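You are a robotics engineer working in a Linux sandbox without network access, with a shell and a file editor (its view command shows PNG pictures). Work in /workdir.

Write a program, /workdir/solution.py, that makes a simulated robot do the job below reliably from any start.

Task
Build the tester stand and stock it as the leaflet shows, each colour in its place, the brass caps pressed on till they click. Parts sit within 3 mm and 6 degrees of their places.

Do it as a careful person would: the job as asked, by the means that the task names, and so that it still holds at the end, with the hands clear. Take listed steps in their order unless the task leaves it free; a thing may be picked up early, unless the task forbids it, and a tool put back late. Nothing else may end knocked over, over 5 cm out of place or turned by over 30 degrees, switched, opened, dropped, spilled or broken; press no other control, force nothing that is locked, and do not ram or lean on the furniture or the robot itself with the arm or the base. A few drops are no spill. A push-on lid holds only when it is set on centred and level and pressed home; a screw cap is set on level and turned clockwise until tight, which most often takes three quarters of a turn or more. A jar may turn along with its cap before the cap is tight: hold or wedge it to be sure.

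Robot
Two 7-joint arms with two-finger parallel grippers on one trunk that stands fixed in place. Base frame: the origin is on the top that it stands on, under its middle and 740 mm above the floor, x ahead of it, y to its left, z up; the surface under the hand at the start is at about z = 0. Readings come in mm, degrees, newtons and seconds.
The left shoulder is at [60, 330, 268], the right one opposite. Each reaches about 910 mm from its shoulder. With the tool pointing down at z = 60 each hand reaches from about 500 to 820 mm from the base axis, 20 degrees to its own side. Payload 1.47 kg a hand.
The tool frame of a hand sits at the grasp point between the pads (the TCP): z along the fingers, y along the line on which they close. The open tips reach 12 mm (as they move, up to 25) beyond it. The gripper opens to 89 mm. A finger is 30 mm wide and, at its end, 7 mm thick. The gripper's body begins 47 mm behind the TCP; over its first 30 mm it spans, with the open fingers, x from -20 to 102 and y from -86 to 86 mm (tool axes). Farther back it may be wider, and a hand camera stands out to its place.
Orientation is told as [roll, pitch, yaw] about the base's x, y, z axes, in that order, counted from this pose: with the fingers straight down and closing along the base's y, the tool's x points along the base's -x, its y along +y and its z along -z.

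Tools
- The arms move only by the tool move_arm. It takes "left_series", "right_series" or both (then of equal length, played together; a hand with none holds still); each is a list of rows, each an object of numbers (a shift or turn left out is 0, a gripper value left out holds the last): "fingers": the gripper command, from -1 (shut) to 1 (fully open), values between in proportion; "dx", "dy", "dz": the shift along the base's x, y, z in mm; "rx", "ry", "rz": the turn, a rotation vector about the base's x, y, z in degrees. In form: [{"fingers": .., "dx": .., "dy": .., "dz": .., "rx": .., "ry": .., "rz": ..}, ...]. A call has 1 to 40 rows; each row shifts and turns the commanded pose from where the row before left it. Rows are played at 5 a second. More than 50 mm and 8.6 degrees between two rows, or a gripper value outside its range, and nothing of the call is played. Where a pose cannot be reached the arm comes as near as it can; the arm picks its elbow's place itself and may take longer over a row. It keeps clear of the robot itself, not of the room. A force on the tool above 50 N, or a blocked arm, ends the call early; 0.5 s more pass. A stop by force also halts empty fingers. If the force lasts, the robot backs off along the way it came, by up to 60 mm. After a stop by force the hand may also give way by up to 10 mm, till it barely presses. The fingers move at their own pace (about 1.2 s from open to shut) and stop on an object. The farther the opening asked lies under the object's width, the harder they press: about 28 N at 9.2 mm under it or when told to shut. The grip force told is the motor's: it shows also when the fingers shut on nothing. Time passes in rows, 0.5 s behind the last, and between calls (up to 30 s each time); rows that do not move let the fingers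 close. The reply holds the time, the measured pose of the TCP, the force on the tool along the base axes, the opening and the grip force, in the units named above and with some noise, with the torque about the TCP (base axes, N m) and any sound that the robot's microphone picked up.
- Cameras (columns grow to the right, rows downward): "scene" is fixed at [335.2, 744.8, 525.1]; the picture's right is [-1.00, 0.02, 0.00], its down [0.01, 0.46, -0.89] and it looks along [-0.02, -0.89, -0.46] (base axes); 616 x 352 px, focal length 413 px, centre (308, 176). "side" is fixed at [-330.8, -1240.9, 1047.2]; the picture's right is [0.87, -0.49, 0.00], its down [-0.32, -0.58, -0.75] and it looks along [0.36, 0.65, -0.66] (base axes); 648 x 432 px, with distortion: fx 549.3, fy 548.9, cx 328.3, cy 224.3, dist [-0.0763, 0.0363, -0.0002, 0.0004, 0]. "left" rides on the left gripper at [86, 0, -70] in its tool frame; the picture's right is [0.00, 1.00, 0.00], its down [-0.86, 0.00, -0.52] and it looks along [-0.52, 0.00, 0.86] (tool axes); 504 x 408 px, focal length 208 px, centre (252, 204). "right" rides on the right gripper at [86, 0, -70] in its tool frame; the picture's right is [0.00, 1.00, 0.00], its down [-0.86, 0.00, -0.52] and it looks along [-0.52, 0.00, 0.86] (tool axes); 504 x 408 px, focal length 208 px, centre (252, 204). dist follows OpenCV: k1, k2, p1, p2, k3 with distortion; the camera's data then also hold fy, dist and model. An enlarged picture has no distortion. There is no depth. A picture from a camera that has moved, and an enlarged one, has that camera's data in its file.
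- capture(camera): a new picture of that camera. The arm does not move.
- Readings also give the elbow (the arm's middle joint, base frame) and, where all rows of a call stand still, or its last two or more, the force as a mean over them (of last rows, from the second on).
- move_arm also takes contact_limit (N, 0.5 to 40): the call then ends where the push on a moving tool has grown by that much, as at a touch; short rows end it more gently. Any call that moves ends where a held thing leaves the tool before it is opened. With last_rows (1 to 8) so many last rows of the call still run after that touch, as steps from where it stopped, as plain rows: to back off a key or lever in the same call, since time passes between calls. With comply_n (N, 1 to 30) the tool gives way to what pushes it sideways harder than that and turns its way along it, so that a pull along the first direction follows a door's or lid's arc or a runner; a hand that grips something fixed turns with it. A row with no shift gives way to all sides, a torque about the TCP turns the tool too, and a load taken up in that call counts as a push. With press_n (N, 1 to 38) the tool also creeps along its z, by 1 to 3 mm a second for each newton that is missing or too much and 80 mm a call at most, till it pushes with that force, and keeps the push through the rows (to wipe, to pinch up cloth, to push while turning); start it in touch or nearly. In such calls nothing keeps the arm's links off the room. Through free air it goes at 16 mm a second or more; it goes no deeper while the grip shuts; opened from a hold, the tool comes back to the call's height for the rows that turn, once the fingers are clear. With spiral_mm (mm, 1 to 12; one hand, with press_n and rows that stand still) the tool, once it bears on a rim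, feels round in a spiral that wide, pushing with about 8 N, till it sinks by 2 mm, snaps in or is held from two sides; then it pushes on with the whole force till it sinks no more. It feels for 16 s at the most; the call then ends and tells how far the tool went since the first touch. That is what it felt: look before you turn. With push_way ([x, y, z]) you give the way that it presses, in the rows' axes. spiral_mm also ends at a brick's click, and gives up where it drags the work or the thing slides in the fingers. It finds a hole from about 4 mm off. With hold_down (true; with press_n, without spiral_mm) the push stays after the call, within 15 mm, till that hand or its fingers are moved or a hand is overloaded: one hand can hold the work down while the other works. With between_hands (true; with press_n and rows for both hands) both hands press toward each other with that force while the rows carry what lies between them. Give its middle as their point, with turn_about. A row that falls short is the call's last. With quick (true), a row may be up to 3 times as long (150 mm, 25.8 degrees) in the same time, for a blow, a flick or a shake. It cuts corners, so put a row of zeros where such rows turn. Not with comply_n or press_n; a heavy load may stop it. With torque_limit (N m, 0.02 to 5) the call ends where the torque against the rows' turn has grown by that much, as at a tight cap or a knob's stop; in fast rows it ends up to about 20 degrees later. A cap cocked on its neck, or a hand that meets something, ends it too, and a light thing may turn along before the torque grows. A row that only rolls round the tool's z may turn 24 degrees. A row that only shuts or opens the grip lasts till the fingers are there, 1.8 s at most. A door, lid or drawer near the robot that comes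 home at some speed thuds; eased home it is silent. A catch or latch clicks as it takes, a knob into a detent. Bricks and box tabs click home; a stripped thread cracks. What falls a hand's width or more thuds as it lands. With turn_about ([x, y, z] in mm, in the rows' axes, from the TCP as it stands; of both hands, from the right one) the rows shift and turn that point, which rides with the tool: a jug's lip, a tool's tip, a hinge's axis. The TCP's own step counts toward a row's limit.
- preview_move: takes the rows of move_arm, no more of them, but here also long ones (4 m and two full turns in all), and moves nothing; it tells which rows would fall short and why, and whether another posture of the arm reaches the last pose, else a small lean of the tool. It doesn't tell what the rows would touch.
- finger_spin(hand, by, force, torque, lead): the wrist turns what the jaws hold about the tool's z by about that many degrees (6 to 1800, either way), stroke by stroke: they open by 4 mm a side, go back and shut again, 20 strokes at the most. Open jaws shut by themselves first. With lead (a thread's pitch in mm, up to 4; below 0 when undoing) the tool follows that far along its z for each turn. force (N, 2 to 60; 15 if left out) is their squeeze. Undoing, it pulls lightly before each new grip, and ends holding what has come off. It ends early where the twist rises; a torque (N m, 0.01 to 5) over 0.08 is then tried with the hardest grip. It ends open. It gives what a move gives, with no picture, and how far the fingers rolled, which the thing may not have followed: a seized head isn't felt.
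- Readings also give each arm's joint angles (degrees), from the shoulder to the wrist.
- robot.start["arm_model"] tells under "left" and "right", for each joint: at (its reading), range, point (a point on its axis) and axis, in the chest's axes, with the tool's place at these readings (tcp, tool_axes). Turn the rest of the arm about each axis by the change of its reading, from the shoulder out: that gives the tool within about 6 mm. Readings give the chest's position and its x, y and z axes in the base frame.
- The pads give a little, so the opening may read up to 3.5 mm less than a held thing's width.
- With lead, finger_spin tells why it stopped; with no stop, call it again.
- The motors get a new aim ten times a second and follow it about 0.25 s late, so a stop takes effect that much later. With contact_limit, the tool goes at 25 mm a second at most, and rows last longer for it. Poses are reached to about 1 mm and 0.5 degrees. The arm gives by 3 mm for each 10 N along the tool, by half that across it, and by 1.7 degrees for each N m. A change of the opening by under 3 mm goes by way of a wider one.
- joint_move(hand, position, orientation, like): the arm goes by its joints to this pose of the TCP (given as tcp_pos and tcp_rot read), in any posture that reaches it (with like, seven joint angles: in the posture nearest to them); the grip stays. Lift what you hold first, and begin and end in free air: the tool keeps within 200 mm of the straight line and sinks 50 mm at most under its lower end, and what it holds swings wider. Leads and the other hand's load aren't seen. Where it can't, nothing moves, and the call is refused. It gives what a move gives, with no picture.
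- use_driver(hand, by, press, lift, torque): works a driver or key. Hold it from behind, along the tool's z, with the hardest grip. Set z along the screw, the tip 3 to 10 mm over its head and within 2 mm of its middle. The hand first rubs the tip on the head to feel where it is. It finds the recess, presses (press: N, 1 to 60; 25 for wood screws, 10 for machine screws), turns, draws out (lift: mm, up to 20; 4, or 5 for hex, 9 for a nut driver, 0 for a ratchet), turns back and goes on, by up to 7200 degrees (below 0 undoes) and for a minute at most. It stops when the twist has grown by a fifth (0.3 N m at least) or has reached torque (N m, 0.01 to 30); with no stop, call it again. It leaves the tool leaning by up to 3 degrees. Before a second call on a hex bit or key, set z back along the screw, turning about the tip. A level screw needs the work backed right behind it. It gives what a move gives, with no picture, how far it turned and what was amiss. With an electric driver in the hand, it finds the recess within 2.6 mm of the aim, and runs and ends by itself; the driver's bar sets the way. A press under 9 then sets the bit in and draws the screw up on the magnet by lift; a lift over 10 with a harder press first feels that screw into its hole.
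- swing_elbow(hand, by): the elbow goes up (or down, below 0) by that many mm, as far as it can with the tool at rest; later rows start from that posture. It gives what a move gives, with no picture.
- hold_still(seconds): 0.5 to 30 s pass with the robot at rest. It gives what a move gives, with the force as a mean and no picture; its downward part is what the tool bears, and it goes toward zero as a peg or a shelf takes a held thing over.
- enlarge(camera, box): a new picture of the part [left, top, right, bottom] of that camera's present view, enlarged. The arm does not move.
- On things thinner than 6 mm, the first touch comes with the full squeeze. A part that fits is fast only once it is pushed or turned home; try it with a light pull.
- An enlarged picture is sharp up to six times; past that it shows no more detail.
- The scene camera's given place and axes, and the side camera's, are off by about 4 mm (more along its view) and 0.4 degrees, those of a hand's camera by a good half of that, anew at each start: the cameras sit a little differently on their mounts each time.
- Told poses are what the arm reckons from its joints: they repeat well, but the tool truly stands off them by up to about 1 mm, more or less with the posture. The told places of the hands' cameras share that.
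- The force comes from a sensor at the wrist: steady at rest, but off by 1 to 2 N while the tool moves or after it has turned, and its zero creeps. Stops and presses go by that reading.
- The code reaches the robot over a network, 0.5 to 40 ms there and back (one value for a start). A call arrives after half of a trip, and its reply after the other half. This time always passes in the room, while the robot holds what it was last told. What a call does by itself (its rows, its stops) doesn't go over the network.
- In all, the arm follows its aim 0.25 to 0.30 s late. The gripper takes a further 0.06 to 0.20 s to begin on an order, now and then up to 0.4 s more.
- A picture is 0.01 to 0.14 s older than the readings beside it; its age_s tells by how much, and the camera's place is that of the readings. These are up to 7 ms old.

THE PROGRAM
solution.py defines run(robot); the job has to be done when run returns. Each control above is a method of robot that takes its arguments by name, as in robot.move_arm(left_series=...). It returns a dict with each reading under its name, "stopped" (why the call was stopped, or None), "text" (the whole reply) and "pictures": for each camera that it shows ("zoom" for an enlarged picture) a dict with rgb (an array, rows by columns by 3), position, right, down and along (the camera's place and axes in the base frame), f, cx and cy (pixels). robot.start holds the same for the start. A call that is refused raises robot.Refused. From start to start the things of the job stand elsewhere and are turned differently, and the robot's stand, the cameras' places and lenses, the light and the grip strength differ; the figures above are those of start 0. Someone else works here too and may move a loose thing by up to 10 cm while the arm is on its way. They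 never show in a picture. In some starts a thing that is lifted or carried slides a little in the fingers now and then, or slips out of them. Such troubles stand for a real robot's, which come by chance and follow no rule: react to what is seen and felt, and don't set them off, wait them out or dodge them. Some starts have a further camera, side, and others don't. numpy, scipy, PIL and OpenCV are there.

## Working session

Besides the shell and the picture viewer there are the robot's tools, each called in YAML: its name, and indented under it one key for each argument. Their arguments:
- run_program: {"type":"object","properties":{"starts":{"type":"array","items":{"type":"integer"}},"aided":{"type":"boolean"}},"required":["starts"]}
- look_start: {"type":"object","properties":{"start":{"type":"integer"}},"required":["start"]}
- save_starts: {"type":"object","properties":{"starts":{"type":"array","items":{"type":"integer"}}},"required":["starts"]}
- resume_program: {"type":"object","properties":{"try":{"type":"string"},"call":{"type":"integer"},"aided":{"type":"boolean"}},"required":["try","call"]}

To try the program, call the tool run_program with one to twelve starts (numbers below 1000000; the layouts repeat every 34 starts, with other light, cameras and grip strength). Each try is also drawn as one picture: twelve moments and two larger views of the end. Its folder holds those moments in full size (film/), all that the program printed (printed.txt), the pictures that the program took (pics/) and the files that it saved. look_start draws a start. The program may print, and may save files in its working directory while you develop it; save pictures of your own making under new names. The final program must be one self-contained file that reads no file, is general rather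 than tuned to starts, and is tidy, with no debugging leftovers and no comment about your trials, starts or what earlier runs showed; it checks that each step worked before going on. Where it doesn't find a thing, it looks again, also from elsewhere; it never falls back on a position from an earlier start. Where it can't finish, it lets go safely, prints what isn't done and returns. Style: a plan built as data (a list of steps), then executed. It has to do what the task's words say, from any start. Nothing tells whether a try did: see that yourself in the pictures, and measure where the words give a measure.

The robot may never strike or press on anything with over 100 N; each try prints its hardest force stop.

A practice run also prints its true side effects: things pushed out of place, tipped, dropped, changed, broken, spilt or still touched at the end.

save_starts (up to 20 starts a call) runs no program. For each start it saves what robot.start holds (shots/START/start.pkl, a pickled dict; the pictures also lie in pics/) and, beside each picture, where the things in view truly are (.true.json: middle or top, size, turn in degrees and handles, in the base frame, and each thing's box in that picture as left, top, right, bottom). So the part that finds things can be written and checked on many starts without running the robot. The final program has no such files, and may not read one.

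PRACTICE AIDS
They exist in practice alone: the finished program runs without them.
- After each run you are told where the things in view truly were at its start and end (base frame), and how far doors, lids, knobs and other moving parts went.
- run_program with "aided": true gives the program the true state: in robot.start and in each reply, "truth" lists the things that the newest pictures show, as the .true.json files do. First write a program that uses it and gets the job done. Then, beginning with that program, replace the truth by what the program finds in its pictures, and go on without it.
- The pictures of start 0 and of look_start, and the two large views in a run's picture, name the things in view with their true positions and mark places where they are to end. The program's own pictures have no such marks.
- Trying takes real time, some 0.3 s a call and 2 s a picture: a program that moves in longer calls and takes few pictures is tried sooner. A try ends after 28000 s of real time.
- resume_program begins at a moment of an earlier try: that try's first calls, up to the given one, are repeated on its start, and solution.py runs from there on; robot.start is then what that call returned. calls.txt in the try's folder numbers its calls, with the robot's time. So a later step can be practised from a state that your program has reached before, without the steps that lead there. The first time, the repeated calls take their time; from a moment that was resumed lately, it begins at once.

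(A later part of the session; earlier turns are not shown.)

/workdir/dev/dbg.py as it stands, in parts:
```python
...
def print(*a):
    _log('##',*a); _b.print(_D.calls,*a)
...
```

View /workdir/e1.png

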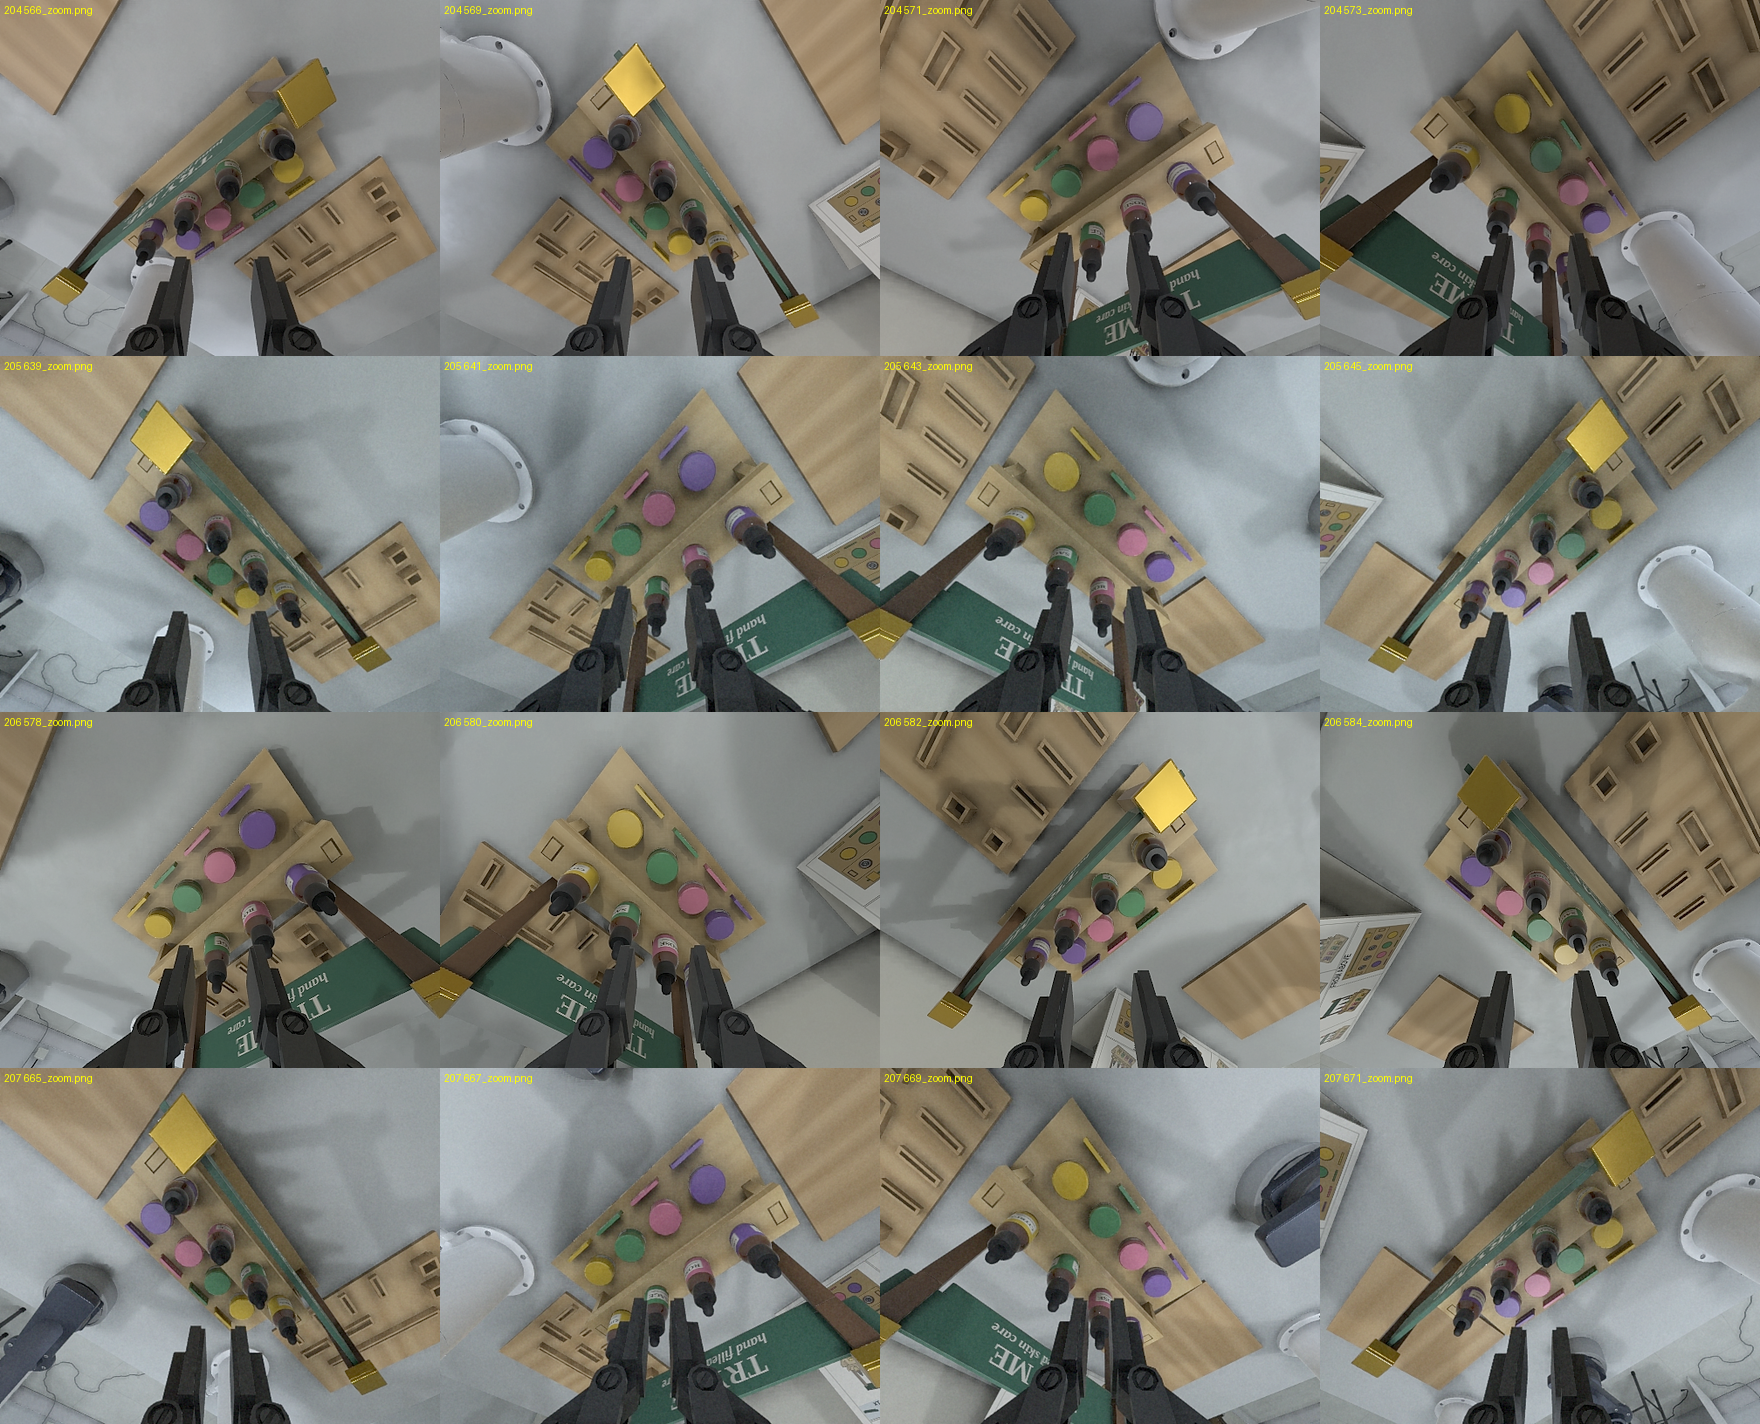

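View /workdir/e2.png

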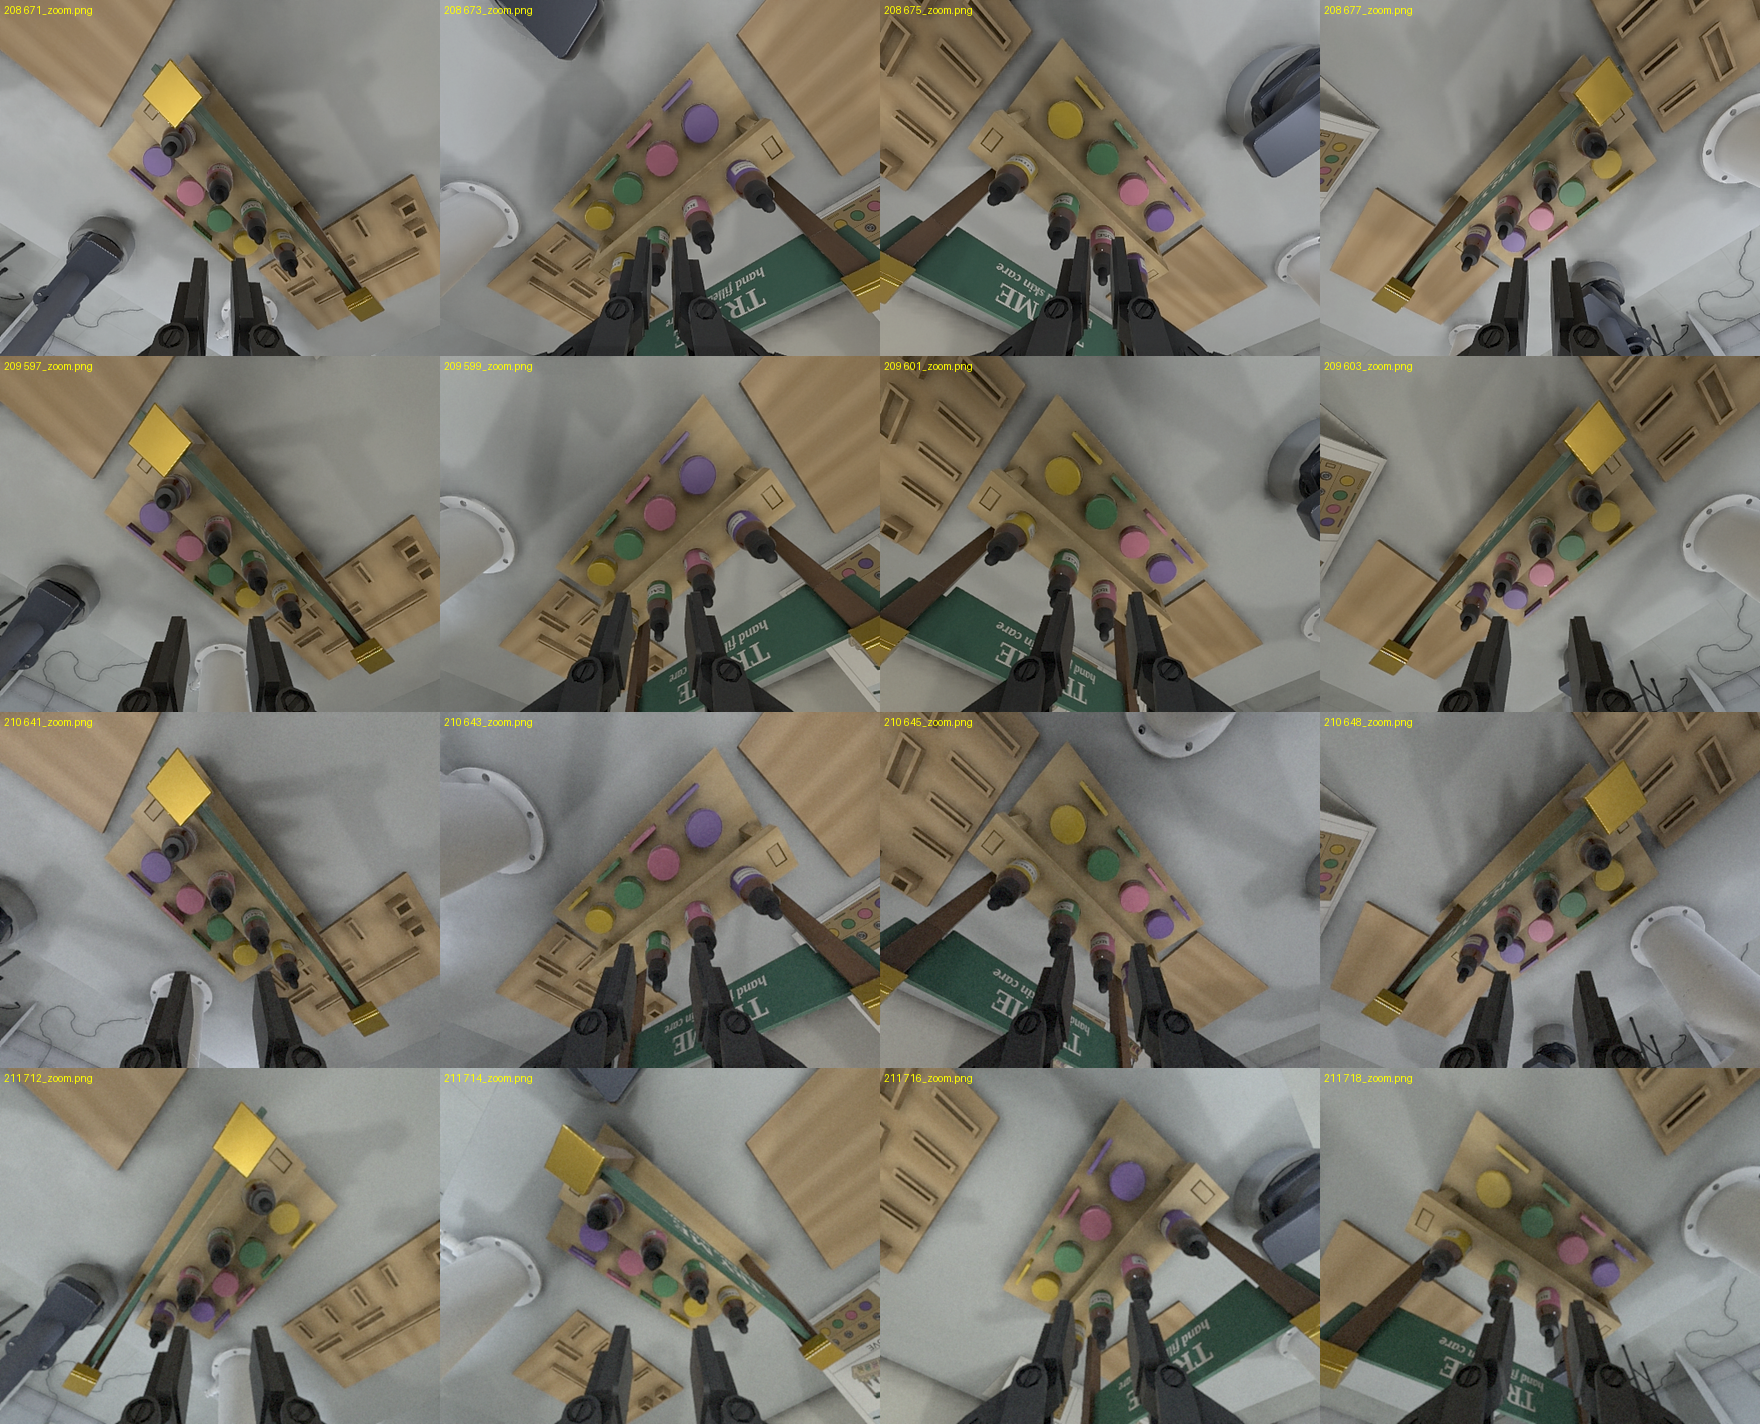

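View /workdir/e3.png

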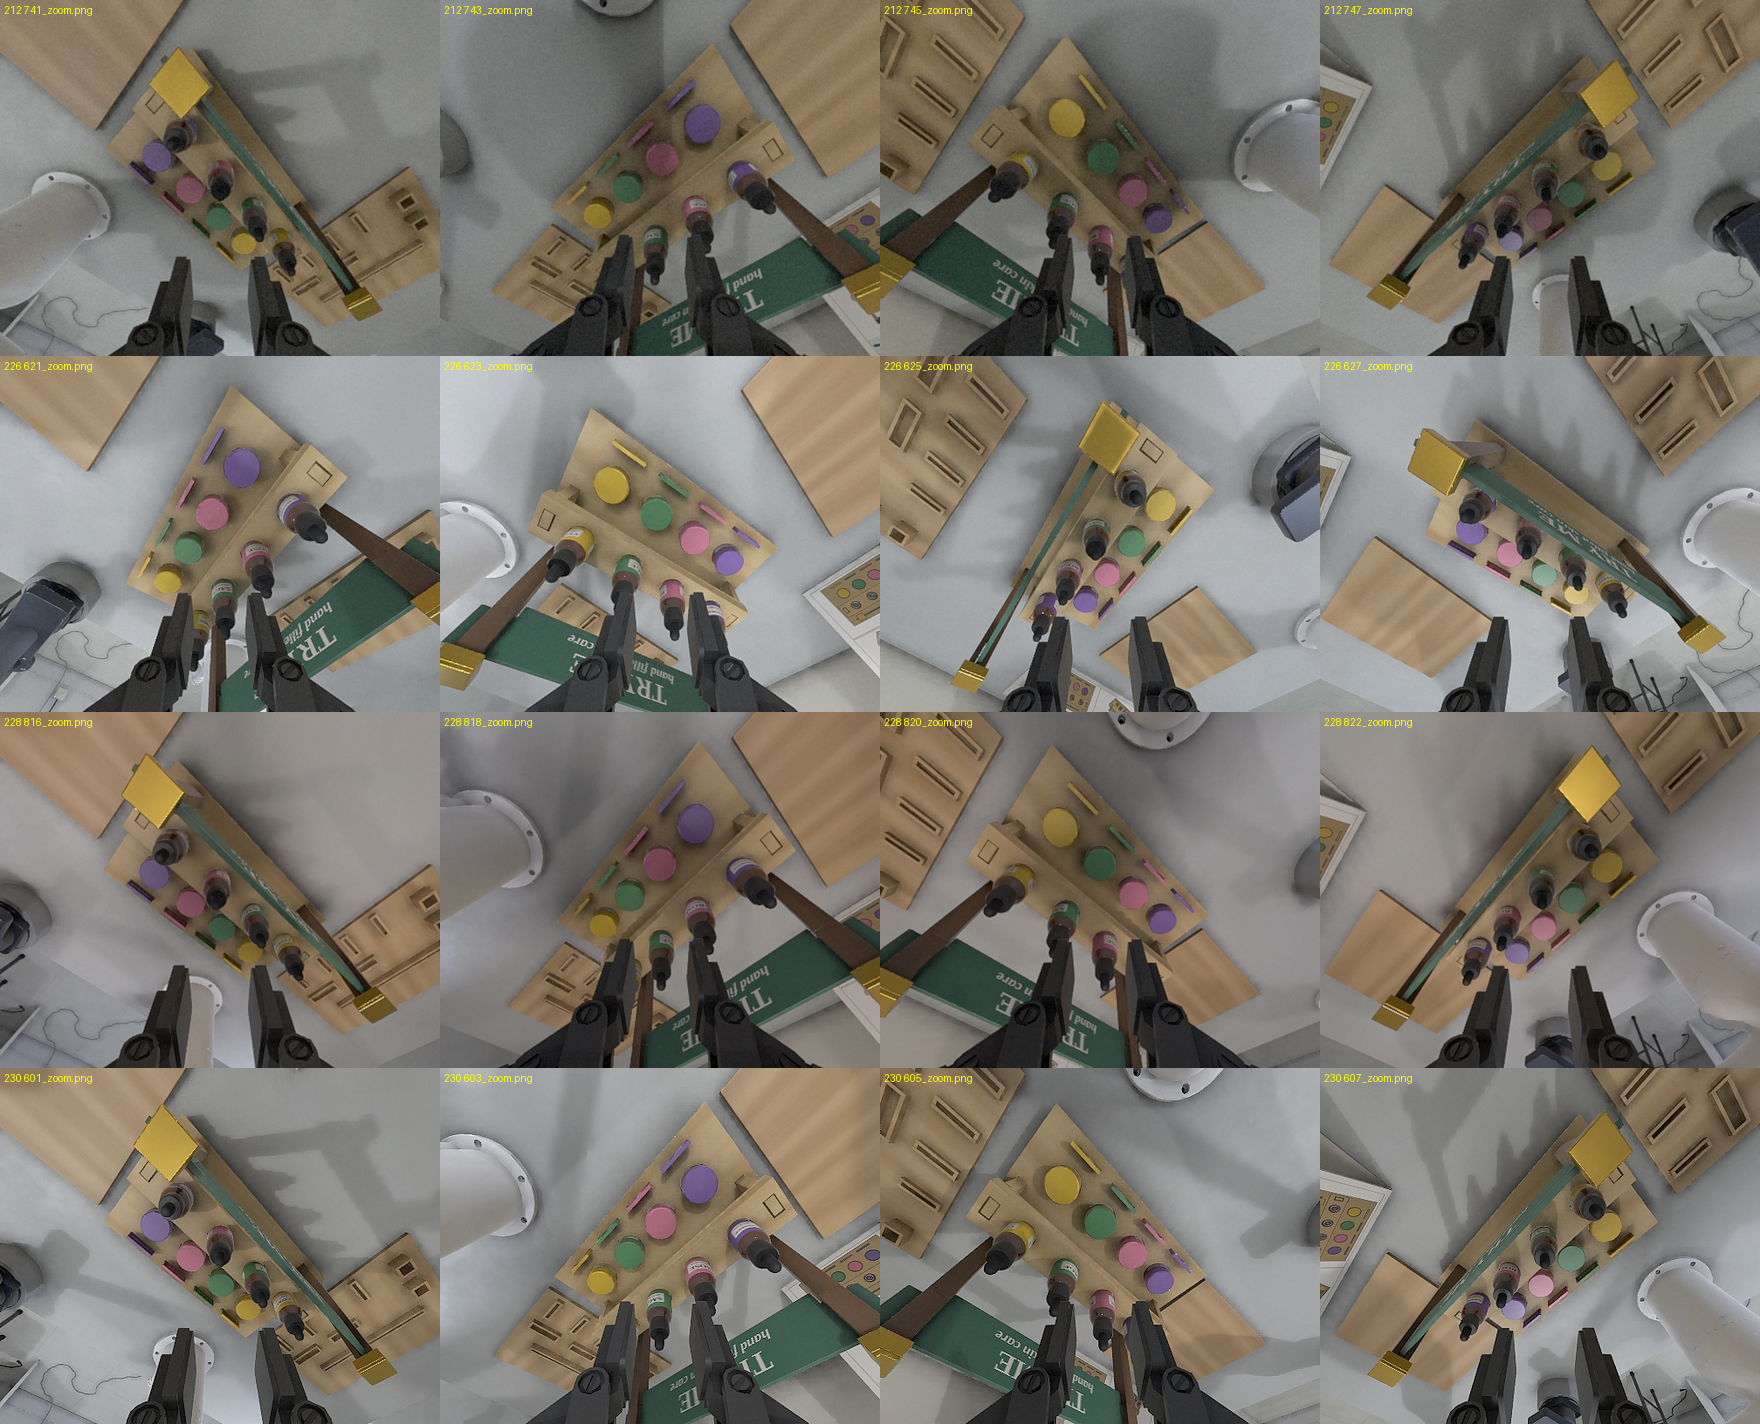

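```bash
cd /workdir; cmp solution.py runs/042_start204/solution.py && echo same; python3 - <<'E'
import numpy as np
# true end places as told after the run: base, cheeks, posts, shelf, sign, then bottle/jar/plate for purple, pink, green
D={204:((292,-267,-7),[(164,-225),(426,-256),(409,-210),(191,-184),(296,-240),(301,-197),(203,-230),(196,-288),(192,-328),(265,-236),(257,-295),(253,-334),(326,-244),(319,-302),(315,-342)]),
205:((280,-220,-90),[(306,-352),(306,-88),(350,-330),(350,-110),(307,-220),(350,-219),(307,-127),(249,-127),(208,-127),(308,-189),(248,-189),(208,-189),(307,-252),(248,-252),(208,-251)]),
206:((415,-183,179),[(283,-206),(547,-212),(524,-256),(304,-251),(416,-208),(415,-253),(509,-210),(508,-153),(510,-113),(447,-209),(447,-152),(448,-112),(384,-208),(385,-151),(386,-110)]),
207:((222,-107,-95),[(237,-241),(260,22),(283,-224),(302,-4),(249,-110),(293,-113),(256,-18),(199,-12),(159,-8),(251,-79),(193,-73),(154,-71),(246,-141),(188,-135),(148,-132)]),
208:((228,-71,-92),[(251,-204),(258,60),(302,36),(295,-184),(255,-72),(299,-73),(258,21),(200,23),(159,23),(257,-41),(198,-39),(158,-38),(254,-104),(195,-101),(155,-101)]),
209:((262,-122,-90),[(289,-254),(287,11),(333,-232),(331,-11),(289,-121),(332,-121),(288,-28),(228,-29),(189,-29),(289,-90),(229,-91),(190,-91),(289,-152),(230,-153),(190,-153)]),
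210:((274,-233,-93),[(292,-366),(308,-102),(337,-347),(350,-127),(300,-234),(344,-237),(306,-140),(246,-138),(208,-135),(302,-203),(243,-200),(204,-198),(299,-265),(240,-262),(200,-259)]),
211:((219,-110,8),[(347,-67),(85,-103),(319,-26),(101,-55),(216,-85),(211,-40),(123,-98),(131,-154),(137,-194),(185,-90),(193,-145),(199,-186),(247,-81),(254,-138),(259,-178)]),
212:((270,184,-93),[(289,50),(305,314),(334,70),(347,290),(297,182),(341,179),(303,275),(245,279),(204,281),(299,213),(240,217),(201,219),(295,151),(236,155),(197,158)]),
226:((256,-117,-169),[(132,-168),(391,-118),(378,-165),(162,-207),(262,-143),(271,-185),(354,-126),(342,-68),(334,-28),(293,-137),(281,-80),(273,-40),(232,-149),(220,-92),(213,-52)]),
228:((263,-213,-88),[(295,-343),(285,-79),(338,-320),(330,-100),(290,-211),(334,-210),(287,-118),(228,-121),(188,-122),(290,-180),(230,-184),(191,-184),(292,-242),(233,-245),(193,-246)]),
230:((280,-220,-90),[(306,-352),(306,-88),(350,-330),(350,-110),(307,-220),(351,-221),(308,-127),(249,-127),(208,-127),(307,-190),(248,-190),(208,-189),(306,-252),(249,-251),(208,-251)])}
names='cheek cheek post post shelf sign'.split()+[c+' '+k for c in('purple','pink','green') for k in('bottle','jar','plate')]
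for s,((x,y,a),P) in D.items():
    c,n=np.cos(np.radians(a)),np.sin(np.radians(a)); Q=(np.array(P)-[x,y])@np.array([[c,-n],[n,c]])
    N=np.array([(132*np.sign(Q[0,0]),26),(132*np.sign(Q[1,0]),26),(110*np.sign(Q[2,0]),70),(110*np.sign(Q[3,0]),70),(0,26),(0,70)]+[(X,Y) for X in(-93,-31,31) for Y in(26,-32,-72)])
    e=np.linalg.norm(Q-N,axis=1); print(s,'worst %.1f mm'%e.max(),names[e.argmax()])
E
grep -n "does not get through" -B22 -A3 solution.py | sed -n 1,60p; head -5 runs/042_start207/calls.txt | cut -c1-200; grep -c . runs/042_start207/calls.txt; grep -i "stop\|block\|refus" runs/042_start207/calls.txt | cut -c1-220 | head -40
```

```text
same
204 worst 1.5 mm pink bottle
205 worst 2.0 mm pink bottle
206 worst 1.8 mm shelf
207 worst 1.6 mm post
208 worst 1.9 mm pink bottle
209 worst 2.0 mm purple jar
210 worst 1.9 mm purple bottle
211 worst 1.9 mm sign
212 worst 2.2 mm purple bottle
226 worst 2.1 mm purple bottle
228 worst 2.4 mm pink bottle
230 worst 2.0 mm purple bottle
1184-    def joint_move(self, arm, tool, like):
1185-        """Moves by the joints; tells whether the robot took the order."""
1186-        attitude = Rotation.from_matrix((tool @ DOWN)[:3, :3]).as_euler("xyz", degrees=True)
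1187-        try:
1188-            reply = self.robot.joint_move(hand=arm.hand, position=tool[:3, 3].tolist(),
1189-                                          orientation=attitude.tolist(), like=like.tolist())
1190-        except self.robot.Refused:
1191-            return False
1192-        arm.aim = tool
1193-        if self.read(reply)["stopped"]:
1194-            raise Setback(f"the {arm.hand} arm was stopped on its way")
1195-        return True
1196-
1197-    def swing(self, arm, joints, splits=2):
1198-        """Goes to a posture. A move that the robot refuses is split up, and at last made in rows."""
1199-        tool = link_poses(arm.hand, joints)[-1]
1200-        if self.joint_move(arm, tool, joints):
1201-            return
1202-        if splits:
1203-            self.swing(arm, (arm.joints + joints) / 2, splits - 1)
1204-            self.swing(arm, joints, splits - 1)
1205-        elif not self.glide(arm, tool, contact_limit=10) or max(gap(arm.tool, tool)) > 8:
1206:            raise Setback(f"the {arm.hand} arm does not get through")
1207-
1208-    def travel(self, arm, goal, floor=CRUISE):
1209-        """Takes the arm to a posture, with hand and load above the loose things."""
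1210-        for _ in range(3 if np.abs(arm.joints - goal).max() > 1 else 0):
1211-            for joints in self.route(arm, goal, floor):
1212-                self.swing(arm, joints)
1213-                if np.abs(arm.joints - joints).max() > 25:
1214-                    break
1215-            else:
1216-                return
1217-        if max(gap(arm.tool, link_poses(arm.hand, goal)[-1])) > 8:
1218:            raise Setback(f"the {arm.hand} arm does not get through")
1219-
1220-    def park(self, arm, floor=CRUISE):
1221-        if np.abs(arm.joints - PARKED).max() > 12:
1 0.0 s capture
2 0.1 s capture
3 2.3 s joint_move
4 4.3 s joint_move
5 6.6 s joint_move
617
```

View /workdir/runs/042_start228/film.png

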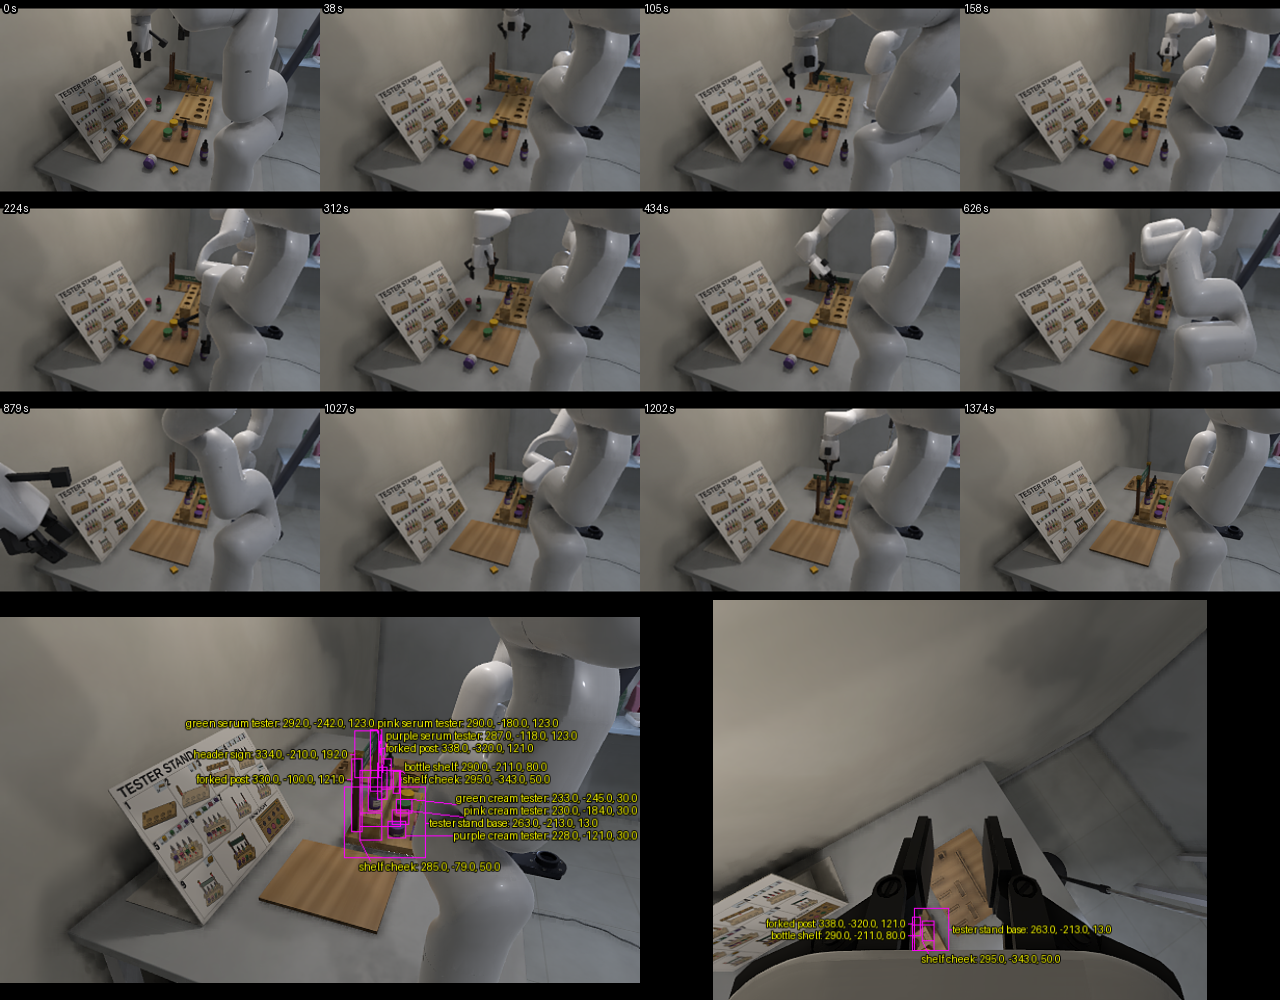

